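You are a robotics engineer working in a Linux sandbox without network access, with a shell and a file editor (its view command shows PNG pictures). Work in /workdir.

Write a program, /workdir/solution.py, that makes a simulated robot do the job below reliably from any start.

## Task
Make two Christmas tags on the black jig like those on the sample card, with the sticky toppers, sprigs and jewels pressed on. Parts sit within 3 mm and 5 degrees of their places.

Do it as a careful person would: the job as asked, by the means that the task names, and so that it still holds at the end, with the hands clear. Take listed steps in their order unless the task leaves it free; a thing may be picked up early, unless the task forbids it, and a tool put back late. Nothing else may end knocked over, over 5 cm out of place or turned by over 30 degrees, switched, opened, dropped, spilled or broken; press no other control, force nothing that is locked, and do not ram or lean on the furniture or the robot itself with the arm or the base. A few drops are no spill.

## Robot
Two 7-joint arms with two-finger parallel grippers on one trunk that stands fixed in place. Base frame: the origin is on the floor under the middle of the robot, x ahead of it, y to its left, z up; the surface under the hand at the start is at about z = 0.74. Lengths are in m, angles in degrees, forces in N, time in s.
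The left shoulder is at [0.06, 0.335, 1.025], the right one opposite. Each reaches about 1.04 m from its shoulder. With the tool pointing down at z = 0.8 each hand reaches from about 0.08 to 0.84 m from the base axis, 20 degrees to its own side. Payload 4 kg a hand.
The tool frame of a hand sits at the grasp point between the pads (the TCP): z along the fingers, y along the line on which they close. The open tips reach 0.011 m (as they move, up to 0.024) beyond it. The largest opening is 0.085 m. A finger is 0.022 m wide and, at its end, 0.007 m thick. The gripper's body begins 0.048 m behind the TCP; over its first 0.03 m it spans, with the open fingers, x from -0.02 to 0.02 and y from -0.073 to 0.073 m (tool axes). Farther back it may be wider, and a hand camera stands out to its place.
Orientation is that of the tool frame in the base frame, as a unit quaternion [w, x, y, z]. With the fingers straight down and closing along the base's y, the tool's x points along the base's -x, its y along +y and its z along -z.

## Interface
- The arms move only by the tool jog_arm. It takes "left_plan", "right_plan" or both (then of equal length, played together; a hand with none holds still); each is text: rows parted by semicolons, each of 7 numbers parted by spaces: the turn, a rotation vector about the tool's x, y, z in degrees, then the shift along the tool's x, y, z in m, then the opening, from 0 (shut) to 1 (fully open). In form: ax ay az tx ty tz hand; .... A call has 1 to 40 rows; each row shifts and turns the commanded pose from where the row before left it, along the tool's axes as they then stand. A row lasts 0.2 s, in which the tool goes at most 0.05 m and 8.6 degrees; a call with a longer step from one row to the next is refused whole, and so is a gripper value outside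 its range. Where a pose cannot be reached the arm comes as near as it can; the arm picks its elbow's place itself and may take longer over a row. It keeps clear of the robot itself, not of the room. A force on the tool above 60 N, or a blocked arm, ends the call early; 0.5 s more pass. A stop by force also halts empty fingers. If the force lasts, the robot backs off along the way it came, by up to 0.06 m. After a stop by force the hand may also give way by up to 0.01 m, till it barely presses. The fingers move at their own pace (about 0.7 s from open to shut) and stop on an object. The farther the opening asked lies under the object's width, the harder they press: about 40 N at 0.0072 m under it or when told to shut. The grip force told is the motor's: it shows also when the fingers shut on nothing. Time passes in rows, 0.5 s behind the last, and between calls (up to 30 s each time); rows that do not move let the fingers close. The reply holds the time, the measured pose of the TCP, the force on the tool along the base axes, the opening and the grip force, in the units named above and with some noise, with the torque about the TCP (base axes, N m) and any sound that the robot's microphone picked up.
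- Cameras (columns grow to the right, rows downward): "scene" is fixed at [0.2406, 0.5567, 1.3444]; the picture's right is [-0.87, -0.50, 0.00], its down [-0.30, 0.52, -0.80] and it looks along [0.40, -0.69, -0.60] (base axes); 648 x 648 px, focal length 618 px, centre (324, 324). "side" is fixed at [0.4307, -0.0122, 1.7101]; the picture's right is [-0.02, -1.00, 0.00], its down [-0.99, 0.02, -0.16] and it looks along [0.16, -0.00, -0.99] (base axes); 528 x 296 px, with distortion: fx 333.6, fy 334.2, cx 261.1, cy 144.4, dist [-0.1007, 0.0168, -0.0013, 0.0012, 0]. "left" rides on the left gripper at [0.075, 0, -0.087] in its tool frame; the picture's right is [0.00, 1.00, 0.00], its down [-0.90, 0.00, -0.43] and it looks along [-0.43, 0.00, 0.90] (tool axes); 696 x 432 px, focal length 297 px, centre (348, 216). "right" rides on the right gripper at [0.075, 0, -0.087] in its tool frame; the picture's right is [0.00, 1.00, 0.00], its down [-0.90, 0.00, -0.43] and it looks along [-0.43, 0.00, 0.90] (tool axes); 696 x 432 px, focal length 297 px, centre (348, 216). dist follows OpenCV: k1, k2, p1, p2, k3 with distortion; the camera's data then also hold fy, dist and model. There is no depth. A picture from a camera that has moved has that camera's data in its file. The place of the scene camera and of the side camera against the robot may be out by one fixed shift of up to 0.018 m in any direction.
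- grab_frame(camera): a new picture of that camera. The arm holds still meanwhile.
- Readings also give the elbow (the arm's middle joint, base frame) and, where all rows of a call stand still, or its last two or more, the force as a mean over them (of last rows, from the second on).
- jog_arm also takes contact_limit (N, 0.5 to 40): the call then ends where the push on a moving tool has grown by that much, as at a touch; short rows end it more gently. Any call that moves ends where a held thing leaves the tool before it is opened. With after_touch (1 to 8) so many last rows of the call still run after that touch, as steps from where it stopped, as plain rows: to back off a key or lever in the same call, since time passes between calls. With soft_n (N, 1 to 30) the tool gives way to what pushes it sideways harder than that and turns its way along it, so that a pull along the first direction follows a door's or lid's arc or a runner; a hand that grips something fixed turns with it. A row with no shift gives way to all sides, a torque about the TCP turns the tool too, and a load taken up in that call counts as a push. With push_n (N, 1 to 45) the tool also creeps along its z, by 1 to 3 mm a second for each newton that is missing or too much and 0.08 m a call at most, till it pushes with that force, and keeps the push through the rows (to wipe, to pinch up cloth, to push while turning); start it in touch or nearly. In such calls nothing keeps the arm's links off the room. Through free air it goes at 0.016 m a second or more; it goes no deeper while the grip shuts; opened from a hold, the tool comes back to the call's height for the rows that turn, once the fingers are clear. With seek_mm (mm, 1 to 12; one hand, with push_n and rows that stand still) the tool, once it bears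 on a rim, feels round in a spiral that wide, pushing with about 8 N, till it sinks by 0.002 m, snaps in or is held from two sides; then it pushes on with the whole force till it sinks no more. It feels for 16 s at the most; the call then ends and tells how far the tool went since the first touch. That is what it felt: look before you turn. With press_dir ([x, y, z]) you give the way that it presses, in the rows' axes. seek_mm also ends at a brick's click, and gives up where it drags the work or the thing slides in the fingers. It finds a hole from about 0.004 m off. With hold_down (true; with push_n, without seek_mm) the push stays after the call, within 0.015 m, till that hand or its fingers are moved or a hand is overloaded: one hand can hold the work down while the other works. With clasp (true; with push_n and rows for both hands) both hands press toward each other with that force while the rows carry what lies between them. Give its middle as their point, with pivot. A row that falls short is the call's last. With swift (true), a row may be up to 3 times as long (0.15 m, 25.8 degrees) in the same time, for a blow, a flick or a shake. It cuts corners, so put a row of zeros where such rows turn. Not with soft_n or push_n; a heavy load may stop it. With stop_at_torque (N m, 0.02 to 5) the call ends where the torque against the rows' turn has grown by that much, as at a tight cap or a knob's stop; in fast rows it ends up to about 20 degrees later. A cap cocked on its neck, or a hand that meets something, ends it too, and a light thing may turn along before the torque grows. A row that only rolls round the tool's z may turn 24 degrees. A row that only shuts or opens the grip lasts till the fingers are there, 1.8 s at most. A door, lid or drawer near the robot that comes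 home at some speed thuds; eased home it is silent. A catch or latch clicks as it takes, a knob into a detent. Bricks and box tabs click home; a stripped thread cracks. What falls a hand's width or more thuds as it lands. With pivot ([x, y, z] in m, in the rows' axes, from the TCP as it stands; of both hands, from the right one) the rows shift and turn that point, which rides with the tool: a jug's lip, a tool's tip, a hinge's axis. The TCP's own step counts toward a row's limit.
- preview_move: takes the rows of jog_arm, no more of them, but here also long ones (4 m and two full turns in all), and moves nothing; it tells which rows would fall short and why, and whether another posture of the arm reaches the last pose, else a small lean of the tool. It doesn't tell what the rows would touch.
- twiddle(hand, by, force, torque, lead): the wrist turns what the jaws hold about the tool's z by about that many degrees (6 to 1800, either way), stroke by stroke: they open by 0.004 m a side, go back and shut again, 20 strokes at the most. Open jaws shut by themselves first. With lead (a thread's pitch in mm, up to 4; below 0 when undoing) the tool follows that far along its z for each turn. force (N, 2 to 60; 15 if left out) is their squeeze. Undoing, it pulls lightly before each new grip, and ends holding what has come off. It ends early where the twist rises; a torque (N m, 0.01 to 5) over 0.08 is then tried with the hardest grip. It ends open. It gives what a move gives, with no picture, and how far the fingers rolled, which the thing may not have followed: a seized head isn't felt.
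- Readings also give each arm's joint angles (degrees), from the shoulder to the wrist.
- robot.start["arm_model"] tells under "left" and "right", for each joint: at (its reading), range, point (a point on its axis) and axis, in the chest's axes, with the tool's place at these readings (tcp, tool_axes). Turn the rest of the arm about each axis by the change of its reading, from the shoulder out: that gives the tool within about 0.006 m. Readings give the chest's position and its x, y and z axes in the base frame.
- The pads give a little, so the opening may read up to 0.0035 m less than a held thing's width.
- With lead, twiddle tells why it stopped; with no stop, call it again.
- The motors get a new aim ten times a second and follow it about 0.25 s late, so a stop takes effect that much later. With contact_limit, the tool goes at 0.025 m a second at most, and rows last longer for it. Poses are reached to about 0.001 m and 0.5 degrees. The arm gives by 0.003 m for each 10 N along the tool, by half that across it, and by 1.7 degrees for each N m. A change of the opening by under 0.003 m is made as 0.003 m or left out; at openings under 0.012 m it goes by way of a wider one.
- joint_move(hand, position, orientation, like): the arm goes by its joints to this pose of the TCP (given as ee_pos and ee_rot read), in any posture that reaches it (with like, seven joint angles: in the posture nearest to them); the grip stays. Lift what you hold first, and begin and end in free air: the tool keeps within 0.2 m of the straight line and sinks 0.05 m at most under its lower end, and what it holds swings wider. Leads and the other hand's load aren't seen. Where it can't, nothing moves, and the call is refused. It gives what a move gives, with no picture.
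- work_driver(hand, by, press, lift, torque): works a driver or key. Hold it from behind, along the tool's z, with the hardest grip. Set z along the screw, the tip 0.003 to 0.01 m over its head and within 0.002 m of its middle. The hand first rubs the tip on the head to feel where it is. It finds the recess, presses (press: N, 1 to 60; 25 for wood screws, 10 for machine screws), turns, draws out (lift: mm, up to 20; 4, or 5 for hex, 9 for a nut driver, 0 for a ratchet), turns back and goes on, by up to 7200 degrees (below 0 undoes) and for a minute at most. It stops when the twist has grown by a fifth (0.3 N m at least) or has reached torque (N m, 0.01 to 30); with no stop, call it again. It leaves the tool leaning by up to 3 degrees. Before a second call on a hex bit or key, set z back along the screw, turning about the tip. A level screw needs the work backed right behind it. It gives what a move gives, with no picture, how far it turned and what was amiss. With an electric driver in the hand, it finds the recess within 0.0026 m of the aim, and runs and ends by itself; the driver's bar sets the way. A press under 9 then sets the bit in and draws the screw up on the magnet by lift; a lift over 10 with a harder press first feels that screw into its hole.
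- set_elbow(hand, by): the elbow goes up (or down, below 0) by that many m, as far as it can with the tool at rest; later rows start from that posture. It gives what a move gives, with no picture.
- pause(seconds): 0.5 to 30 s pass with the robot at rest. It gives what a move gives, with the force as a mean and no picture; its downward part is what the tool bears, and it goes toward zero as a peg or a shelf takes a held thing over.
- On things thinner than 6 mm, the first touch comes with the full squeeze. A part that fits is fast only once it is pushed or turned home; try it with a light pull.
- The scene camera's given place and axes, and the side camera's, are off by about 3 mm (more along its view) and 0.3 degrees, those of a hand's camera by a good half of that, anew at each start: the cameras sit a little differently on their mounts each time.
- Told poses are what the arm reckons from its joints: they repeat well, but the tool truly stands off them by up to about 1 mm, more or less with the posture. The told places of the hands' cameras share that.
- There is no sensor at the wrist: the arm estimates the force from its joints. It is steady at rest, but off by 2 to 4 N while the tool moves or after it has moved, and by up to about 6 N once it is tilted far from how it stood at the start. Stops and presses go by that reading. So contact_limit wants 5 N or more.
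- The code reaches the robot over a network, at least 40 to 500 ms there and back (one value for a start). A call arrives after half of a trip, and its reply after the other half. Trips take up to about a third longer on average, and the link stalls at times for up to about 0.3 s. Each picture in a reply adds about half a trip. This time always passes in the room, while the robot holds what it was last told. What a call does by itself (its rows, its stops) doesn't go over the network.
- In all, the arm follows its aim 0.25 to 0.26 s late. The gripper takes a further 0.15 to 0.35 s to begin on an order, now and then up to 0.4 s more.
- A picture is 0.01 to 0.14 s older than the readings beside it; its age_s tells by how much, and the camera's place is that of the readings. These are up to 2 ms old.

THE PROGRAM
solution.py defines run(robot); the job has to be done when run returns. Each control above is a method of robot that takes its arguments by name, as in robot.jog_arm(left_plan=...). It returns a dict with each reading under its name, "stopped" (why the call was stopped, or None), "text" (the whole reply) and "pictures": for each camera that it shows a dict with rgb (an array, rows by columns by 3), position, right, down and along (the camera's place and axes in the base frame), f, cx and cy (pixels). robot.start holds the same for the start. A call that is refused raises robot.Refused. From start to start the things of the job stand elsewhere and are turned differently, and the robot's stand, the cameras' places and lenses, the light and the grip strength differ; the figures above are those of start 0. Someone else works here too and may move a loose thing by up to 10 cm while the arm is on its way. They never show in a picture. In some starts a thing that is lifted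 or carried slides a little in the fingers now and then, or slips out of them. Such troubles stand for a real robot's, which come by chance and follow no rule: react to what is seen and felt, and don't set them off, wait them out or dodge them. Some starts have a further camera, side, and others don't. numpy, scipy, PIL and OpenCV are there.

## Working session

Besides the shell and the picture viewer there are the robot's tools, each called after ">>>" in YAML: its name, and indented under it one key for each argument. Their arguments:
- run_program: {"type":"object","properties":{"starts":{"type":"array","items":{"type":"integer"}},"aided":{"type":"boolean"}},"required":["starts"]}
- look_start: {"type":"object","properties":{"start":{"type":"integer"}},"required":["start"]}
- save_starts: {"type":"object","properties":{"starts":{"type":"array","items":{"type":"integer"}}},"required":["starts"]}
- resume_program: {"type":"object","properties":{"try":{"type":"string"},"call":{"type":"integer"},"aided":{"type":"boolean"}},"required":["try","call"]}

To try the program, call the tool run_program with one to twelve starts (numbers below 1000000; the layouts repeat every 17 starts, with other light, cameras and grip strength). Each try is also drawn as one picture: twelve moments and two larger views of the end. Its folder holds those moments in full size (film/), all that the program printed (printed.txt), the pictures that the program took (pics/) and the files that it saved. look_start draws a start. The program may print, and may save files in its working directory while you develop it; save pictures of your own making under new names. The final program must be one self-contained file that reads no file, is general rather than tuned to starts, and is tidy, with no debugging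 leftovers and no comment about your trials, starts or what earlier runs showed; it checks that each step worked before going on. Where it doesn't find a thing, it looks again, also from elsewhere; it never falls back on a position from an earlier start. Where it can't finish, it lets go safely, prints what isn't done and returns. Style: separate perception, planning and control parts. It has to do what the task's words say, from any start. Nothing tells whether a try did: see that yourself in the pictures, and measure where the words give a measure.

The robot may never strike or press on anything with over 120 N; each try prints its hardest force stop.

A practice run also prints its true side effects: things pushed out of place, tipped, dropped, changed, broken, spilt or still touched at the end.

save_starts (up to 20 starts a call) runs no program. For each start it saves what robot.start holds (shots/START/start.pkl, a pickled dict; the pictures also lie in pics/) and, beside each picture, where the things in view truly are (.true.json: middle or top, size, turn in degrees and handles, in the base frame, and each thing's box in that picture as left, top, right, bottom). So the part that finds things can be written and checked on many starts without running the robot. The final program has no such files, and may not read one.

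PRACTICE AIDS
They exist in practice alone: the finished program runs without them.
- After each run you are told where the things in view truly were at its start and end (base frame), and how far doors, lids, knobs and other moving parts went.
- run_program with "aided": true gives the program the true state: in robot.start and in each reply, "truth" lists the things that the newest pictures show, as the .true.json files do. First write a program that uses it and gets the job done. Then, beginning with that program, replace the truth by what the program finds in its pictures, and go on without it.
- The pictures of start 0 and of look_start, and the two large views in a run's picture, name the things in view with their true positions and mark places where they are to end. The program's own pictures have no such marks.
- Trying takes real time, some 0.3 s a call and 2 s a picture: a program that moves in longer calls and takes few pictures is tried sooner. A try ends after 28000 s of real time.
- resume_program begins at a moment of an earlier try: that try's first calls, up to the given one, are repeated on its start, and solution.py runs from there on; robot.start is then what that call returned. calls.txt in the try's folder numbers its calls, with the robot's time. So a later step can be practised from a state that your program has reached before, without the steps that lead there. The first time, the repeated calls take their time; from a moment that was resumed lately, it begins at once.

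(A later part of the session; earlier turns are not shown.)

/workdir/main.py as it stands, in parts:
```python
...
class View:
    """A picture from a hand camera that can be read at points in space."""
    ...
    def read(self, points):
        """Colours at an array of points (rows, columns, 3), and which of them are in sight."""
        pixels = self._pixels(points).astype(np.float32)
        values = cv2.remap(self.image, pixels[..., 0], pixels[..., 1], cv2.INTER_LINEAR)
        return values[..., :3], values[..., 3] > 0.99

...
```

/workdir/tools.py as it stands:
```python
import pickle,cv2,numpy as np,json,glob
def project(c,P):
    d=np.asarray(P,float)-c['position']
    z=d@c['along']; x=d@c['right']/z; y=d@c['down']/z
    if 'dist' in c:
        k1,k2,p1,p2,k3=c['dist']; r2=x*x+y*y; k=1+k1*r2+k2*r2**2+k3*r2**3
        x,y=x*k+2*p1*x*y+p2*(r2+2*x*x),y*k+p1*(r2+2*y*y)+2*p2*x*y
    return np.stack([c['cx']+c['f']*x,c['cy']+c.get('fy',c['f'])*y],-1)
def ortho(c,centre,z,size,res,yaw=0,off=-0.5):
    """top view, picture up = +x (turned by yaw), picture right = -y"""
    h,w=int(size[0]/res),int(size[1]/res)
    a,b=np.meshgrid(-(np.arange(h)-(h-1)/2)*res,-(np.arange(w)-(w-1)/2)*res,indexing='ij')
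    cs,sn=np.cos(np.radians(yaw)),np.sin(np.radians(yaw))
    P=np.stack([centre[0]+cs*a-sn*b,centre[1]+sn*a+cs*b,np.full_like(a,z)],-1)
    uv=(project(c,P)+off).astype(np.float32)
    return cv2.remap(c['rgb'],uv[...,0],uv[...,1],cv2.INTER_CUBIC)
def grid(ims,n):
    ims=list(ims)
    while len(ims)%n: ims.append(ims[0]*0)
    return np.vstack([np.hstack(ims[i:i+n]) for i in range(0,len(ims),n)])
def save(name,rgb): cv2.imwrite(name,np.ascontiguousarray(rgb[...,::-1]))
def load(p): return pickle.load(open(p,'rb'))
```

>>> run_program:
  starts: [0]
  aided: true

```text
start 0: the program ran to its end; ended at 1444 s after 710 calls; force stops 0; side effects: none; picture: runs/008_start0/film.png
truly, at the start (base frame, m): thick rainbow tag middle [0.722, 0.191, 0.763], turned -91.0 degrees; white joy topper middle [0.571, 0.161, 0.765], turned -91.0 degrees; fir sprig middle [0.755, 0.119, 0.765], turned -91.0 degrees; berry sprig middle [0.7, 0.119, 0.765], turned -91.0 degrees; silver jewel middle [0.645, 0.12, 0.765], turned -91.0 degrees; thick burgundy tag middle [0.695, -0.262, 0.763], turned -98.0 degrees; gold joy topper middle [0.552, -0.208, 0.765], turned -98.0 degrees; gold jewel middle [0.74, -0.194, 0.765], turned -98.0 degrees; gold jewel middle [0.686, -0.187, 0.765], turned -98.0 degrees; gold jewel middle [0.631, -0.179, 0.765], turned -98.0 degrees; letter s block middle [0.545, -0.34, 0.752], turned -85.0 degrees; letter r block middle [0.545, -0.405, 0.752], turned -88.0 degrees; letter x block middle [0.625, -0.34, 0.752], turned -93.0 degrees; burgundy trimmings board middle [0.636, -0.22, 0.751], turned -98.0 degrees; red wedge middle [0.625, -0.405, 0.75], turned -90.0 degrees; letter e block middle [0.705, -0.34, 0.752],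 turned -95.0 degrees
truly, at the end (base frame, m): thick rainbow tag middle [0.574, 0.019, 0.757], turned -90.0 degrees; white joy topper middle [0.57, 0.019, 0.761], turned -91.0 degrees; fir sprig middle [0.604, 0.012, 0.764], turned -11.0 degrees; berry sprig middle [0.533, 0.027, 0.761], turned -91.0 degrees; silver jewel middle [0.607, 0.01, 0.769], turned 22.0 degrees; thick burgundy tag middle [0.574, -0.068, 0.757], turned -90.0 degrees; gold joy topper middle [0.571, -0.067, 0.76], turned -90.0 degrees; gold jewel middle [0.532, -0.063, 0.761], turned -87.0 degrees; gold jewel middle [0.603, -0.052, 0.761], turned -95.0 degrees; gold jewel middle [0.545, -0.085, 0.761], turned -88.0 degrees; letter r block middle [0.545, -0.405, 0.752], turned -88.0 degrees; letter s block middle [0.545, -0.34, 0.752], turned -85.0 degrees; red album page middle [0.559, 0.33, 0.757], turned -90.0 degrees; red wedge middle [0.625, -0.405, 0.75], turned -90.0 degrees; letter x block middle [0.625, -0.34, 0.752], turned -93.0 degrees; gold album cover middle [0.645, 0.33, 0.757], turned -90.0 degrees
18 (591.0 278.8 762.0 -1.3) -> None TRUE [0.608, 0.01] z0 0.764 yaw 74.0 tilt 12
      tri (527.8 290.3 739.6 -1.3) q ['0.42', '0.45']
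   approach v119 (526.3 278.8 762.0 -1.3) -> None TRUE [0.608, 0.01] z0 0.764 yaw 74.0 tilt 12
      tri (701.4 283.0 753.4 -1.3) q ['0.41', '0.21']
   approach v120 (694.3 278.9 762.0 -1.3) -> None TRUE [0.608, 0.01] z0 0.764 yaw 74.0 tilt 12
      tri (594.1 367.1 751.2 -1.3) q ['0.48', '0.41']
   approach v121 (597.0 376.6 740.0 -1.3) -> None TRUE [0.608, 0.01] z0 0.764 yaw 74.0 tilt 12
      tri (725.5 290.7 733.1 -1.3) q ['0.41', '0.34']
   approach v122 (719.8 286.9 740.0 -1.3) -> None TRUE [0.608, 0.01] z0 0.764 yaw 74.0 tilt 12
      tri (615.1 13.0 755.7 -1.3) q ['0.48', '0.55']
   approach v124 (614.4 10.8 762.0 -1.3) -> None TRUE [0.608, 0.01] z0 0.764 yaw 74.0 tilt 12
      tri (625.5 -42.5 754.1 -1.3) q ['0.38', '0.25']
   approach v125 (623.0 -39.4 762.0 -1.3) -> None TRUE [0.608, 0.01] z0 0.764 yaw 74.0 tilt 12
      tri (608.7 10.9 767.0 -1.3) q ['0.64', '0.62']
   approach v126 (608.4 13.3 751.0 -1.3) -> ('(608.7 10.9 767.0 -1.3)', 'grip', '(-1.0 -5.9 24.7 81.0)', 'pitch 0 spin 324', 'off', '(0.7 -0.1 0.0 0.0)') TRUE [0.608, 0.01] z0 0.764 yaw 74.0 tilt 12
      touch at 791.8 (to 787.7) (605.8 6.3 791.8 43.6) [-1.1, 0.1, 3.1]
   grasp True want 11.9 got 11.9 force 19.4 at (604.9 6.9 792.4 44.0) j [20.9, 60.1, -23.4, 59.9, 22.8, 63.9, 92.5]
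      track v127 silver jewel rel (-1.4 -4.4 0.0 0.0) abs (606.4 8.3 768.4 -0.1) q 0.63 TRUE [0.607, 0.008] z0 0.768 yaw 111.0 tilt 1
      touch at 791.7 (to 785.6) (609.9 10.6 791.7 81.8) [-3.7, -1.3, 2.5]
      touch at 791.4 (to 779.6) (609.0 11.3 791.4 81.8) [-3.2, -2.0, 3.3]
      touch at 791.5 (to 785.6) (607.9 11.0 791.5 81.2) [-1.9, -2.4, 2.6]
      touch at 791.6 (to 779.6) (608.0 12.0 791.6 81.2) [-2.6, -2.3, 2.3]
      touch at 791.0 (to 785.6) (610.3 10.7 791.0 81.2) [-2.4, -1.2, 2.4]
      touch at 791.0 (to 779.6) (610.6 10.5 791.0 81.2) [-2.9, -0.7, 2.3]
      touch at 791.3 (to 785.6) (609.6 12.1 791.3 81.2) [-1.9, -1.6, 1.9]
      touch at 791.6 (to 779.6) (609.4 12.5 791.6 81.3) [-2.6, -0.9, 2.0]
      touch at 791.3 (to 785.6) (609.1 9.7 791.3 81.2) [-1.9, -0.1, 1.0]
      touch at 791.4 (to 779.6) (608.9 9.4 791.4 81.2) [-1.6, -0.5, 0.7]
silver jewel on the rainbow tag: it would not go down in its place
      touch at 791.4 (to 764.2) (609.0 8.9 791.4 81.2) [-1.2, -0.9, 0.7]
Not done: white topper on the rainbow tag, silver jewel on the rainbow tag
```

```bash
cd /workdir && cat $(ls -d runs/* | tail -1)/log.txt | head -30
```

```text
1 3.2 left 1 {} [0.4201, 0.3803, 1.0002] F [-0.4, -1.9, 0.3] w 0.0853 0.0 j [-53.8, 19.8, -60.0, 102.3, 18.3, 68.6, 128.5] 
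2 5.4 right 1 {} [0.4198, -0.3801, 1.0005] F [0.2, -0.1, -0.5] w 0.0853 0.1 j [-53.9, 19.8, -60.2, 102.2, 18.3, 68.7, 128.6] 
3 9.0 right 14 {} [0.5519, -0.0199, 0.9595] F [0.1, -1.5, -0.5] w 0.0853 0.0 j [10.4, 50.3, -52.7, 61.4, 38.0, 84.1, 124.5] 
5 12.5 right 5 {} [0.6564, -0.0234, 0.9597] F [1.3, -2.1, 0.0] w 0.0853 0.1 j [18.4, 62.8, -47.8, 26.9, 41.7, 97.9, 141.4] 
7 16.4 right 8 {} [0.5768, -0.0669, 0.8048] F [1.9, -1.6, 1.1] w 0.0 32.1 j [4.3, 59.8, -48.4, 74.0, 45.3, 65.4, 123.3] 
8 19.1 right 12 {'contact_limit': 6.0} [0.577, -0.0669, 0.7791] F [1.2, -2.2, 0.1] w 0.0 32.6 j [4.4, 62.2, -48.0, 74.8, 47.4, 63.3, 122.0] stopped in row 10 (right hand): the force on the tool changed by as much as was asked; the
9 20.3 right 2 {} [0.5767, -0.067, 0.7818] F [1.7, -0.9, -0.7] w 0.0 32.1 j [4.3, 61.9, -48.1, 74.8, 47.2, 63.4, 122.1] 
10 22.7 right 7 {'contact_limit': 6.0} [0.5769, -0.0669, 0.7793] F [1.0, -2.1, 0.0] w 0.0 31.7 j [4.4, 62.1, -48.0, 74.8, 47.3, 63.2, 122.1] stopped in row 7 (right hand): the force on the tool changed by as much as was asked; the 
11 24.3 right 4 {} [0.577, -0.0664, 0.8242] F [2.3, -2.5, 0.5] w 0.0 32.1 j [4.4, 58.6, -49.4, 72.9, 44.9, 68.0, 123.6] 
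12 25.7 right 3 {} [0.5749, -0.0216, 0.8645] F [0.6, -1.4, -0.9] w 0.0853 0.0 j [10.1, 57.7, -50.1, 64.9, 42.6, 74.8, 123.6] 
14 32.1 right 24 {} [0.5758, -0.0218, 0.8647] F [0.4, -1.0, -0.3] w 0.0853 0.2 j [26.3, 49.2, -9.7, 65.4, 8.2, 66.4, -36.3] 
16 35.2 right 7 {} [0.7417, -0.0664, 0.8294] F [-0.2, -1.3, -0.3] w 0.0853 0.1 j [20.5, 69.9, -7.3, 26.3, 9.1, 79.6, -24.1] 
18 41.2 right 24 {} [0.7424, -0.0658, 0.8291] F [0.6, -1.8, 0.3] w 0.0853 0.0 j [17.0, 72.0, -28.4, 25.0, 29.7, 81.7, 151.0] 
20 47.6 right 18 {} [0.4186, -0.3782, 1.0006] F [1.6, -1.4, -0.9] w 0.0853 0.0 j [-32.1, 12.3, -29.6, 103.2, 6.9, 66.1, 140.3] 
21 51.8 left 17 {} [0.5747, 0.0177, 0.8042] F [-2.8, -1.5, 0.2] w 0.0 32.0 j [10.9, 61.7, -46.9, 67.7, 43.9, 68.0, 122.3] 
22 54.4 left 12 {'contact_limit': 6.0} [0.5745, 0.0181, 0.7797] F [-2.6, -2.3, 1.8] w 0.0 32.1 j [11.1, 63.5, -45.8, 68.7, 44.9, 65.3, 121.6] stopped in row 9 (left hand): the force on the tool changed by as much as was asked; the c
23 55.6 left 2 {} [0.5744, 0.0181, 0.7829] F [-2.0, -2.0, 0.5] w 0.0 32.0 j [11.1, 63.2, -45.9, 68.7, 44.7, 65.6, 121.7] 
24 58.1 left 7 {'contact_limit': 6.0} [0.5744, 0.0179, 0.7796] F [-2.6, -0.1, 0.9] w 0.0 32.0 j [11.2, 63.5, -45.7, 68.7, 44.8, 65.3, 121.7] stopped in row 7 (left hand): the force on the tool changed by as much as was asked; the c
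25 59.7 left 4 {} [0.5745, 0.0187, 0.8248] F [-0.8, -0.7, -1.8] w 0.0 31.9 j [10.5, 59.9, -47.3, 67.5, 42.6, 69.2, 123.2] 
26 61.1 left 3 {} [0.5748, -0.0255, 0.8652] F [-1.1, -1.7, 0.4] w 0.0805 0.0 j [16.6, 59.6, -47.4, 57.9, 40.9, 76.7, 123.5] 
28 67.5 left 24 {} [0.5746, -0.0246, 0.865] F [-1.3, -2.2, -2.0] w 0.0853 0.0 j [30.4, 52.1, -9.3, 59.0, 7.7, 69.2, -38.9] 
30 70.4 left 7 {} [0.7429, 0.0209, 0.83] F [-1.2, 0.9, -1.1] w 0.0853 0.1 j [24.7, 68.0, -5.8, 31.1, 10.3, 72.0, -28.9] 
32 76.5 left 24 {} [0.7425, 0.0204, 0.8302] F [-1.2, -0.9, -0.7] w 0.0853 0.0 j [20.0, 69.8, -27.6, 30.9, 31.8, 73.9, 145.0] 
34 85.3 left 24 {} [0.7424, 0.0602, 0.8294] F [-1.4, -1.4, 0.3] w 0.0853 0.1 j [21.0, 70.2, -6.9, 25.6, 8.6, 79.6, -24.2] 
36 95.7 left 24 {} [0.7424, 0.0604, 0.8303] F [-0.3, 0.2, 1.6] w 0.0853 0.1 j [17.2, 71.9, -28.4, 25.0, 29.3, 81.3, 151.0] 
38 106.4 left 18 {} [0.4193, 0.3817, 0.9979] F [-0.1, -3.9, -1.5] w 0.0853 0.0 j [-33.1, 12.6, -29.6, 103.5, 6.5, 65.4, 141.3] 
39 109.4 right 11 {} [0.6148, -0.2141, 0.8896] F [2.0, -2.5, 0.9] w 0.0853 0.0 j [3.7, 43.6, -15.4, 72.9, 11.7, 65.1, 70.0] 
41 118.1 right 13 {} [0.6945, -0.2618, 0.7987] F [1.6, -1.5, 0.6] w 0.0651 0.2 j [-6.2, 62.0, -31.6, 57.5, 30.4, 67.6, 148.9] 
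43 120.4 right 2 {} [0.6947, -0.2623, 0.7989] F [0.7, -2.2, -0.1] w 0.0651 0.0 j [-6.3, 62.0, -31.7, 57.6, 30.5, 67.6, 149.4] 
44 122.4 right 6 {'contact_limit': 6.0} [0.6946, -0.2626, 0.7781] F [2.4, -1.7, 0.6] w 0.0651 0.0 j [-6.2, 63.5, -31.2, 58.3, 31.1, 65.5, 148.9] 
```

```bash
cd /workdir && head -150 runs/008_start0/printed.txt | cut -c1-230
```

```text
jig (575.2 -22.7 740.0 -0.1)
sample card (736.4 -23.0 740.0 0.1)
      touch at 779.1 (to 760.0) (577.0 -66.9 779.1 -0.2) [1.2, -2.2, 0.1]
      touch at 779.3 (to 775.8) (576.9 -66.9 779.3 -0.2) [1.0, -2.1, 0.0]
      track v3 jig rel (0.7 0.1 0.0 0.1) abs (575.9 -22.6 740.0 -0.1) q 0.91 
      track v4 jig rel (-1.3 -4.5 0.0 0.1) abs (573.8 -27.2 740.0 -0.1) q 0.97 
calib right h -0.7 mount [ 0.8 -2.3  0.6] jig (574.9 -24.9 740.0 -0.1) t 32.1
sample v6 [('burgundy tag', '(0.0 -43.0 16.0 0.0)'), ('gold topper', '(-4.2 0.3 2.0 -1.2)'), ('gold jewel', '(31.0 14.2 2.0 0.0)'), ('gold jewel', '(-28.9 -17.3 2.0 0.0)'), ('gold jewel', '(-40.9 6.1 2.0 0.0)')]
      touch at 779.7 (to 760.0) (574.5 18.1 779.7 -0.0) [-2.6, -2.3, 1.8]
      touch at 779.6 (to 776.9) (574.4 17.9 779.6 -0.0) [-2.6, -0.1, 0.9]
      track v7 jig rel (1.5 -0.9 0.0 0.3) abs (576.5 -25.8 740.0 0.2) q 0.59 
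      track v8 jig rel (-0.6 1.7 0.0 -0.1) abs (574.4 -23.2 740.0 -0.2) q 0.67 
calib left h -0.4 mount [-0.5  1.3  4.1] jig (575.1 -24.5 740.0 0.1) t 67.5
sample v12 [('rainbow tag', '(0.0 43.0 16.0 0.0)'), ('berry sprig', '(-40.9 8.3 2.0 -0.0)'), ('fir sprig', '(30.6 3.2 2.0 7.8)'), ('white topper', '(-4.3 -0.1 2.0 -0.2)'), ('silver jewel', '(32.0 -7.1 2.0 0.0)')]
== burgundy tag (575.2 -67.5 756.0 0.1) t 95.7 cpu 19
      tri (695.4 -262.1 760.9 -8.2) q ['0.99', '0.93']
   approach v14 (694.9 -261.7 762.0 -8.3) -> ('(694.8 -262.1 762.0 -8.1)', 'grip', '(0.0 0.0 16.4 0.0)', 'pitch 0 spin 0', 'off', '(0.0 0.0 0.0 0.0)') TRUE [0.695, -0.262] z0 0.762 yaw -8.0 tilt 0
   grasp True want 58.0 got 58.1 force 19.3 at (694.6 -262.6 779.1 -8.1) j [-6.2, 63.4, -31.2, 58.4, 31.1, 65.5, 148.9]
      track v15 burgundy tag rel (0.0 -1.0 0.0 -0.0) abs (574.9 -68.3 767.7 -0.2) q 0.84 TRUE [0.575, -0.068] z0 0.768 yaw 0.0 tilt 0
      touch at 773.0 (to 770.1) (575.3 -67.4 773.0 0.3) [2.2, -2.5, 3.1]
      track v16 burgundy tag rel (0.3 -0.2 0.0 -0.0) abs (575.5 -67.8 756.0 0.1) q 0.95 TRUE [0.576, -0.067] z0 0.756 yaw 0.0 tilt 0
== rainbow tag (575.0 18.5 756.0 0.1) t 140.6 cpu 25
      tri (721.9 192.0 762.5 -1.0) q ['0.88', '0.98']
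   approach v18 (721.8 192.5 762.0 -1.0) -> ('(722.3 191.9 762.0 -1.0)', 'grip', '(0.0 0.0 16.4 0.0)', 'pitch 0 spin 0', 'off', '(0.0 0.0 0.0 0.0)') TRUE [0.722, 0.191] z0 0.762 yaw -1.0 tilt 0
   grasp True want 58.0 got 57.5 force 19.0 at (721.6 192.3 777.8 -0.8) j [1.7, 68.8, -31.9, 45.2, 31.1, 72.0, 156.0]
      track v19 rainbow tag rel (-1.1 0.3 0.0 0.2) abs (575.0 18.9 767.3 0.2) q 0.96 TRUE [0.575, 0.018] z0 0.767 yaw 0.0 tilt 0
      track v20 rainbow tag rel (1.0 0.1 0.0 -0.1) abs (576.1 18.6 756.0 0.0) q 0.98 TRUE [0.575, 0.018] z0 0.756 yaw 0.0 tilt 0
== gold topper on the burgundy tag (571.3 -67.4 758.0 -1.1) t 180.4 cpu 31
      tri (551.1 -207.7 761.5 -9.3) q ['0.82', '0.78']
   approach v22 (551.3 -207.6 762.0 -9.3) -> ('(550.8 -207.7 762.0 -9.3)', 'grip', '(10.0 -4.0 23.0 0.0)', 'pitch 0 spin 0', 'off', '(0.0 0.0 0.0 0.0)') TRUE [0.552, -0.208] z0 0.762 yaw -8.0 tilt 0
   grasp True want 39.5 got 40.8 force 23.3 at (560.0 -212.7 785.0 -9.8) j [-7.1, 50.8, -34.7, 90.7, 35.3, 49.8, 129.2]
      track v23 gold topper rel (-0.4 0.2 0.0 -0.1) abs (571.3 -66.7 769.7 -1.3) q 0.66 TRUE [0.572, -0.067] z0 0.769 yaw 0.0 tilt 0
      track v24 gold topper rel (0.3 -0.1 0.0 0.0) abs (571.3 -67.8 760.4 -0.8) q 0.67 TRUE [0.572, -0.068] z0 0.761 yaw 0.0 tilt 0
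      track v25 burgundy tag rel (0.3 -0.4 0.0 -0.1) abs (575.5 -67.9 756.0 0.0) q 0.94 TRUE [0.576, -0.067] z0 0.756 yaw 0.0 tilt 0
      track v25 gold topper rel (1.0 0.8 0.0 0.0) abs (572.3 -66.7 758.0 -1.2) q 0.83 TRUE [0.573, -0.067] z0 0.758 yaw 0.0 tilt 0
gold topper on the burgundy tag: it was not felt in its place
gold topper on the burgundy tag: it was not felt in its place
gold topper on the burgundy tag: it was not felt in its place
gold topper on the burgundy tag: it was not felt in its place
      touch at 786.9 (to 784.4) (574.7 -65.0 786.9 -0.3) [1.1, -2.6, 1.9]
   push 18.9 N z 786.7
== berry sprig on the rainbow tag (535.2 26.9 758.0 -0.0) t 250.4 cpu 38
      tri (700.6 120.3 760.5 -1.0) q ['0.89', '0.85']
   approach v27 (700.1 120.2 762.0 -1.0) -> ('(700.5 119.3 762.0 -1.1)', 'grip', '(-0.0 -2.0 24.6 90.0)', 'pitch 0 spin 0', 'off', '(0.0 0.0 0.0 0.0)') TRUE [0.7, 0.119] z0 0.762 yaw -1.0 tilt 0
   grasp True want 15.2 got 15.1 force 20.9 at (700.3 117.1 786.9 88.9) j [13.1, 65.2, -15.2, 46.5, 14.5, 69.2, 66.4]
      track v28 berry sprig rel (-0.1 0.4 0.0 0.4) abs (534.1 27.1 770.2 0.3) q 0.57 TRUE [0.534, 0.027] z0 0.771 yaw 0.0 tilt 0
      track v29 berry sprig rel (0.3 -0.1 0.0 0.0) abs (535.6 26.9 760.4 -0.2) q 0.55 TRUE [0.535, 0.027] z0 0.76 yaw -1.0 tilt 0
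      touch at 782.5 (to 779.9) (534.4 24.6 782.5 89.4) [-1.0, -1.2, 0.4]
      track v30 rainbow tag rel (1.1 0.4 0.0 0.3) abs (576.1 18.9 756.0 0.4) q 0.98 TRUE [0.575, 0.019] z0 0.756 yaw 0.0 tilt 0
      track v30 berry sprig rel (-0.1 -0.1 0.0 -0.2) abs (535.0 26.8 758.0 0.2) q 0.92 TRUE [0.534, 0.027] z0 0.758 yaw 0.0 tilt 0
berry sprig on the rainbow tag: it was not felt in its place
berry sprig on the rainbow tag: it was not felt in its place
      touch at 786.9 (to 784.0) (535.1 26.0 786.9 0.2) [-1.3, -1.9, 2.1]
   push 17.9 N z 786.5
== fir sprig on the rainbow tag (606.7 22.3 758.0 8.3) t 315.5 cpu 45
      tri (751.9 119.5 767.1 -1.3) q ['0.71', '0.67']
   approach v32 (755.0 120.3 762.0 -1.1) -> ('(751.9 119.5 767.1 -1.3)', 'grip', '(-1.6 0.0 24.5 0.0)', 'pitch 4 spin 0', 'off', '(0.0 0.0 0.0 0.0)') TRUE [0.755, 0.119] z0 0.762 yaw -1.0 tilt 0
   grasp False want 32.8 got 28.4 force 0.2 at (750.5 119.0 791.7 -1.0) j [10.4, 72.6, -31.2, 32.2, 31.8, 76.0, 154.0]
fir sprig on the rainbow tag: the fingers did not close on it
      tri (755.5 119.4 762.0 -1.2) q ['0.77', '0.83']
   approach v34 (755.5 119.5 762.0 -1.0) -> ('(755.4 119.3 762.0 -1.4)', 'grip', '(-1.6 0.0 24.5 0.0)', 'pitch 4 spin 0', 'off', '(0.0 0.0 0.0 0.0)') TRUE [0.755, 0.119] z0 0.762 yaw -1.0 tilt 0
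   grasp True want 32.8 got 33.5 force 23.3 at (753.5 119.0 786.8 -1.4) j [10.7, 73.6, -31.0, 30.5, 31.9, 76.5, 154.9]
      track v35 fir sprig rel (-0.1 0.1 0.0 0.6) abs (606.4 22.3 768.5 8.9) q 0.72 TRUE [0.606, 0.022] z0 0.769 yaw 9.0 tilt 0
      track v36 fir sprig rel (-0.1 -0.3 0.0 -0.2) abs (607.4 22.4 760.3 7.7) q 0.77 TRUE [0.607, 0.022] z0 0.761 yaw 8.0 tilt 0
      track v37 rainbow tag rel (0.5 0.7 0.0 0.0) abs (575.5 19.2 756.0 0.1) q 0.98 TRUE [0.575, 0.019] z0 0.756 yaw 0.0 tilt 0
      track v37 fir sprig rel (0.6 -0.7 0.0 0.2) abs (606.8 21.9 758.0 8.2) q 0.87 TRUE [0.606, 0.021] z0 0.758 yaw 8.0 tilt 0
fir sprig on the rainbow tag: it was not felt in its place
fir sprig on the rainbow tag: it was not felt in its place
      touch at 786.8 (to 784.0) (606.4 21.2 786.8 0.0) [1.3, 1.2, 2.0]
   push 18.7 N z 786.1
== white topper on the rainbow tag (571.2 19.1 758.0 -0.0) t 403.5 cpu 58
      tri (571.0 162.1 762.3 -1.2) q ['0.89', '0.67']
   approach v39 (571.0 162.3 762.0 -1.2) -> ('(571.1 162.0 762.0 -1.3)', 'grip', '(10.0 -4.1 22.9 0.0)', 'pitch 0 spin 0', 'off', '(0.0 0.0 0.0 0.0)') TRUE [0.571, 0.161] z0 0.762 yaw -1.0 tilt 0
   grasp True want 40.1 got 40.5 force 19.0 at (581.1 157.6 785.5 -1.3) j [0.0, 53.9, -33.9, 82.2, 33.5, 54.4, 138.6]
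      track v40 white topper rel (-0.3 0.1 0.0 0.1) abs (570.9 18.7 768.5 0.3) q 0.52 TRUE [0.571, 0.018] z0 0.769 yaw 0.0 tilt 0
      track v41 white topper rel (0.4 -0.4 0.0 0.1) abs (570.8 19.2 760.7 -0.1) q 0.53 TRUE [0.57, 0.019] z0 0.761 yaw 0.0 tilt 0
      track v42 rainbow tag rel (1.0 0.6 0.0 0.1) abs (576.0 19.0 756.0 0.2) q 0.98 TRUE [0.575, 0.018] z0 0.756 yaw 0.0 tilt 0
      track v42 white topper rel (-0.5 0.1 0.0 -0.2) abs (571.2 19.1 758.0 -0.2) q 0.89 TRUE [0.571, 0.019] z0 0.758 yaw 0.0 tilt 0
white topper on the rainbow tag: it was not felt in its place
white topper on the rainbow tag: it was not felt in its place
white topper on the rainbow tag: it was not felt in its place
white topper on the rainbow tag: it was not felt in its place
white topper on the rainbow tag: it was not felt in its place
white topper on the rainbow tag: it was not felt in its place
== gold jewel on the burgundy tag (606.5 -53.7 758.0 0.0) t 470.4 cpu 65
      tri (631.9 -179.6 760.8 -9.3) q ['0.98', '0.45']
   approach v44 (631.7 -179.5 762.0 -9.3) -> None TRUE [0.632, -0.178] z0 0.762 yaw -8.0 tilt 0
      tri (688.2 -188.4 756.3 -9.3) q ['0.91', '0.72']
   approach v45 (685.8 -186.6 762.0 -9.3) -> ('(688.2 -188.4 756.3 -9.3)', 'grip', '(1.9 -0.6 24.7 -18.0)', 'pitch 0 spin 0', 'off', '(0.0 0.0 0.0 0.0)') TRUE [0.686, -0.186] z0 0.762 yaw -8.0 tilt 0
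   grasp True want 11.9 got 11.6 force 18.3 at (690.1 -189.1 780.7 -27.0) j [0.1, 64.5, -32.7, 56.0, 32.1, 67.0, 123.8]
      track v46 gold jewel rel (1.1 0.1 0.0 0.0) abs (606.8 -53.9 769.0 0.3) q 0.72 TRUE [0.603, -0.053] z0 0.775 yaw 1.0 tilt 0
      track v47 gold jewel rel (-0.6 0.1 0.0 0.0) abs (605.9 -53.8 760.3 -0.2) q 0.66 TRUE [0.603, -0.053] z0 0.766 yaw 1.0 tilt 0
      touch at 782.4 (to 779.4) (607.4 -54.1 782.4 -17.7) [1.7, -1.3, 1.1]
      track v48 burgundy tag rel (-0.9 -0.6 0.0 0.2) abs (574.3 -68.1 756.0 0.3) q 0.94 TRUE [0.574, -0.068] z0 0.756 yaw 0.0 tilt 0
      track v48 gold jewel rel (-2.1 1.2 0.0 0.0) abs (603.1 -52.6 758.0 0.3) q 0.86 TRUE [0.603, -0.053] z0 0.758 yaw -5.0 tilt 0
      touch at 788.4 (to 785.5) (603.6 -52.6 788.4 0.3) [1.4, -2.6, 1.2]
   push 17.8 N z 788.0
== gold jewel on the burgundy tag (545.4 -85.5 758.0 0.3) t 537.1 cpu 78
      tri (631.6 -179.8 760.8 -9.3) q ['1.00', '0.59']
   approach v50 (631.5 -179.6 762.0 -9.3) -> ('(631.0 -179.9 762.0 -9.3)', 'grip', '(0.0 -0.0 24.7 18.0)', 'pitch 0 spin 0', 'off', '(0.0 0.0 0.0 0.0)') TRUE [0.631, -0.179] z0 0.762 yaw -8.0 tilt 0
   grasp True want 11.9 got 11.6 force 16.9 at (631.1 -179.8 787.1 8.6) j [-3.8, 59.6, -39.4, 71.6, 38.3, 61.9, 149.3]
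      track v51 gold jewel rel (0.2 0.1 0.0 0.0) abs (544.6 -85.5 768.2 0.1) q 0.46 TRUE [0.545, -0.085] z0 0.768 yaw 1.0 tilt 0
      track v52 gold jewel rel (-0.3 -0.6 0.0 0.0) abs (545.1 -85.7 760.9 0.7) q 0.57 TRUE [0.545, -0.085] z0 0.761 yaw 2.0 tilt 0
      touch at 783.1 (to 780.1) (545.1 -85.3 783.1 18.5) [2.2, -1.7, 1.3]
      track v53 burgundy tag rel (-1.1 -1.2 0.0 0.0) abs (574.0 -68.7 756.0 0.1) q 0.94 TRUE [0.574, -0.068] z0 0.756 yaw 0.0 tilt 0
      track v53 gold jewel rel (0.7 0.4 0.0 0.0) abs (545.8 -85.7 758.0 0.1) q 0.84 TRUE [0.545, -0.085] z0 0.758 yaw 2.0 tilt 0
gold jewel on the burgundy tag: it was not felt in its place
      touch at 788.4 (to 785.5) (545.5 -85.9 788.4 -0.3) [1.2, -0.9, -0.3]
   push 17.2 N z 787.9
== gold jewel on the burgundy tag (533.2 -62.7 758.0 0.1) t 586.8 cpu 85
      tri (741.7 -195.7 759.3 -9.3) q ['0.81', '0.69']
   approach v55 (740.0 -195.2 762.0 -9.3) -> ('(741.7 -195.7 759.3 -9.3)', 'grip', '(0.0 -0.0 24.7 9.0)', 'pitch 0 spin 0', 'off', '(0.0 0.0 0.0 0.0)') TRUE [0.74, -0.195] z0 0.762 yaw -8.0 tilt 0
   grasp True want 11.9 got 11.9 force 20.0 at (741.6 -195.7 783.1 -0.1) j [3.0, 72.2, -33.3, 35.8, 32.6, 77.6, 157.7]
      track v56 gold jewel rel (0.1 -0.1 0.0 0.0) abs (532.2 -63.6 768.9 0.2) q 0.74 TRUE [0.531, -0.064] z0 0.772 yaw 3.0 tilt 1
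      track v57 gold jewel rel (0.4 0.1 0.0 0.0) abs (533.7 -62.8 760.4 0.2) q 0.74 TRUE [0.532, -0.063] z0 0.763 yaw 3.0 tilt 1
      touch at 782.3 (to 778.8) (532.7 -62.7 782.3 9.4) [1.4, -2.1, -0.1]
      track v58 burgundy tag rel (-1.3 -0.3 0.0 0.2) abs (573.9 -67.8 756.0 0.3) q 0.96 TRUE [0.574, -0.068] z0 0.756 yaw 0.0 tilt 0
      track v58 gold jewel rel (-1.1 -1.0 0.0 0.0) abs (531.9 -62.9 758.0 0.3) q 0.97 TRUE [0.532, -0.063] z0 0.758 yaw 3.0 tilt 0
gold jewel on the burgundy tag: it was not felt in its place
gold jewel on the burgundy tag: it was not felt in its place
      touch at 788.4 (to 785.5) (532.1 -62.4 788.4 -0.1) [1.4, -3.0, 1.0]
   push 18.0 N z 787.9
== silver jewel on the rainbow tag (608.1 12.0 758.0 0.2) t 650.8 cpu 92
      tri (645.3 121.1 761.0 -1.3) q ['1.00', '0.97']
   approach v60 (645.1 120.9 762.0 -1.3) -> ('(645.1 120.4 762.0 -1.3)', 'grip', '(-1.0 -5.9 24.7 81.0)', 'pitch 0 spin 0', 'off', '(0.7 -0.1 0.0 0.0)') TRUE [0.645, 0.12] z0 0.762 yaw -1.0 tilt 0
   grasp True want 11.9 got 11.6 force 19.8 at (644.2 114.5 786.4 79.7) j [12.1, 58.8, -18.0, 62.4, 17.1, 61.8, 70.2]
      track v61 silver jewel rel (1.0 -6.4 0.0 0.0) abs (607.8 3.8 768.8 -0.2) q 0.62 TRUE [0.606, 0.01] z0 0.769 yaw 0.0 tilt 0
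      touch at 787.2 (to 779.4) (606.8 12.6 787.2 81.2) [-2.8, -0.5, -1.5]
      touch at 787.4 (to 779.4) (606.6 12.0 787.4 80.9) [-2.5, -0.6, -0.1]
      touch at 786.9 (to 779.4) (608.6 12.1 786.9 81.4) [-1.8, -1.6, 1.2]
      touch at 787.4 (to 779.4) (606.7 13.3 787.4 81.4) [-3.9, -0.8, 1.4]
      touch at 787.3 (to 779.4) (606.8 10.4 787.3 81.1) [-3.9, -0.4, 1.4]
silver jewel on the rainbow tag: it would not go down in its place
      touch at 787.5 (to 764.2) (606.8 11.2 787.5 81.1) [-3.6, -0.7, 1.1]
      tri (606.8 16.0 765.6 -1.3) q ['0.67', '0.69']
   approach v63 (607.1 17.3 762.0 -1.3) -> ('(606.8 16.0 765.6 -1.3)', 'grip', '(4.2 -4.2 24.7 135.0)', 'pitch 0 spin 0', 'off', '(-0.5 -0.5 0.0 0.0)') TRUE [0.607, 0.017] z0 0.763 yaw 1.0 tilt 0
      STOP t=750.3 stopped in row 1 (left hand): the held thing left the tool; the commanded pose is now the measured one
   grasp False want 11.8 got 6.5 force 0.1 at (611.5 11.1 793.0 133.6) j [27.4, 58.4, -5.8, 59.2, 5.5, 62.5, 13.4]
silver jewel on the rainbow tag: the fingers did not close on it
      tri (606.4 16.0 764.5 -1.3) q ['0.56', '0.58']
   approach v65 (606.7 16.3 762.0 -1.3) -> ('(606.4 16.0 764.5 -1.3)', 'grip', '(-0.1 -6.0 24.7 90.0)', 'pitch 0 spin 0', 'off', '(0.7 -0.0 0.0 0.0)') TRUE [0.606, 0.016] z0 0.763 yaw -1.0 tilt 0
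      STOP t=781.8 stopped in row 1 (left hand): the held thing left the tool; the commanded pose is now the measured one
   grasp False want 11.9 got 6.7 force 0.1 at (607.4 9.8 792.8 88.9) j [23.8, 58.9, -15.0, 59.9, 14.3, 62.7, 52.7]
silver jewel on the rainbow tag: the fingers did not close on it
      tri (607.7 15.3 763.1 -1.3) q ['0.52', '0.56']
   approach v67 (607.9 15.7 762.0 -1.3) -> ('(608.4 15.2 762.0 -1.3)', 'grip', '(-1.3 -3.8 24.7 72.0)', 'pitch 0 spin 288', 'off', '(0.7 -0.2 0.0 0.0)') TRUE [0.607, 0.015] z0 0.763 yaw -1.0 tilt 0
   grasp True want 11.9 got 11.9 force 19.1 at (604.5 15.9 787.4 -1.3) j [16.1, 62.0, -33.2, 61.0, 32.1, 65.2, 133.3]
      track v68 silver jewel rel (-2.9 -0.3 0.0 0.0) abs (605.6 12.3 769.4 0.2) q 0.57 TRUE [0.607, 0.011] z0 0.77 yaw 74.0 tilt 0
      touch at 791.5 (to 786.4) (611.1 8.3 791.5 72.6) [-2.4, -1.5, 0.5]
      touch at 791.1 (to 780.4) (612.1 8.3 791.1 72.6) [-1.7, -1.3, 1.0]
```

View /workdir/runs/008_start0/film.png

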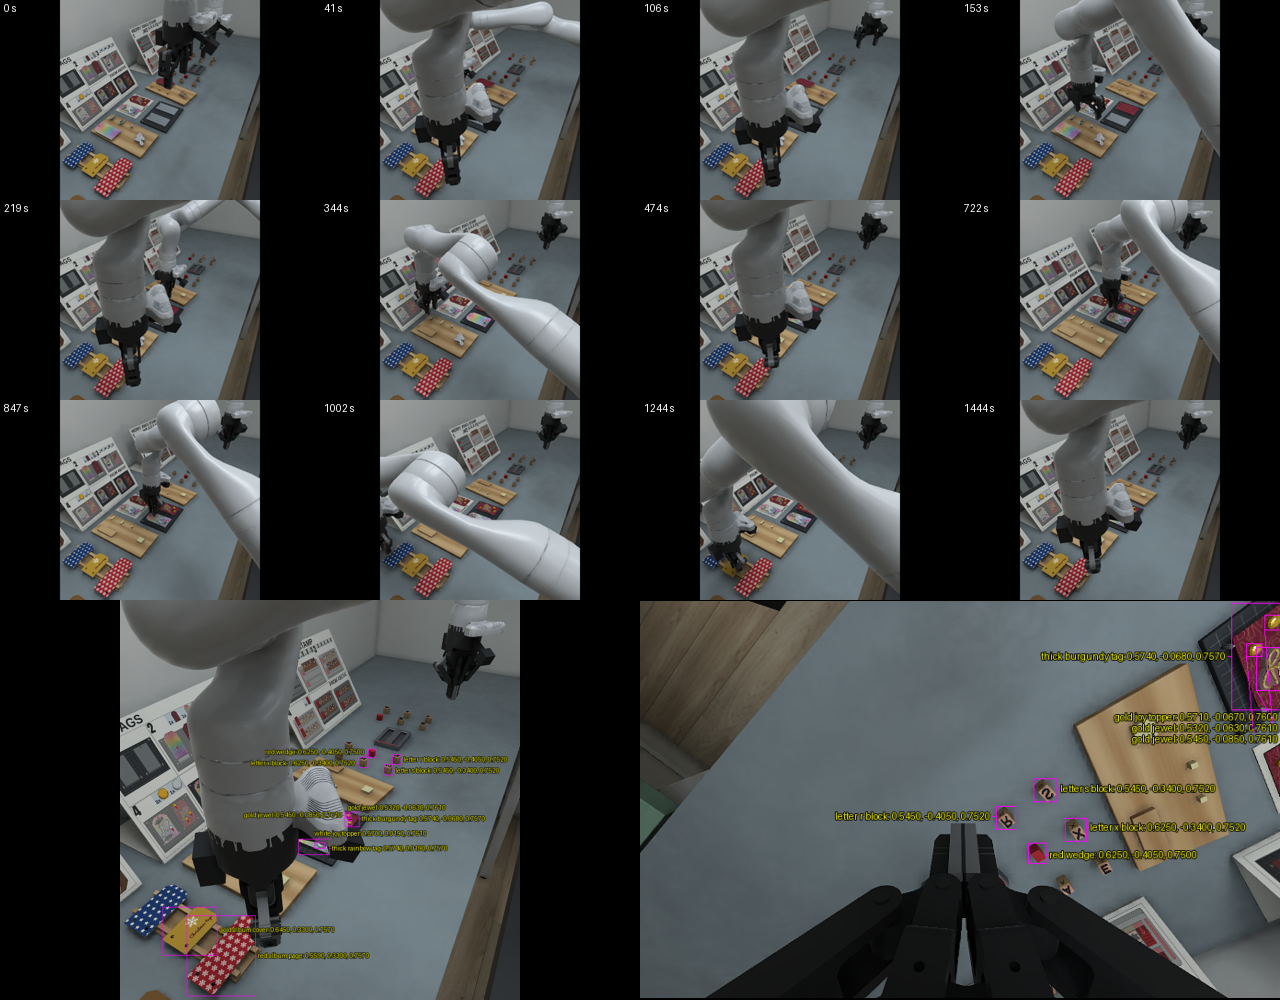

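```bash
cd /workdir && cat > dv.py <<'E'
import sys,glob,pickle; sys.path.insert(0,'/workdir')
from main import *
import tools as T
def raw(run,n):
    f=glob.glob(f'/workdir/runs/{run}*/v{n:03d}_*.pkl')[0] if isinstance(n,int) else n
    d=pickle.load(open(f,'rb')); d['picture']['rgb']=cv2.imdecode(d['picture']['rgb'],1); return d
def view(run,n,mount=None):
    d=raw(run,n); v=View(d['picture'],d['tool'],d['width'],d['mount'] if mount is None else mount); v.d=d; return v
def fmt(p): return '(%.1f %.1f %.1f %.1f)'%(*(np.array(p[:3])*1e3),np.degrees(p[3]))
def gam(im,g=0.7): return (255*(np.clip(im,0,255)/255)**g).astype(np.uint8)
def crop(v,c,z,r=0.02,n=300):
    t=np.linspace(r,-r,n); x,y=np.meshgrid(c[0]+t,c[1]+t,indexing='ij')
    rgb,seen=v.read(np.dstack([x,y,np.full_like(x,z)])); rgb=gam(rgb); rgb[~seen]//=2; return np.ascontiguousarray(rgb)
def show(ims,n,name='tmp/m.png'): T.save('/workdir/'+name,T.grid(ims,n))
E
python - <<'E'
from dv import *
show([gam(raw('008',n)['picture']['rgb']) for n in (7,8,9,10,59,61)],2)
E
```

```text
(no output)
```

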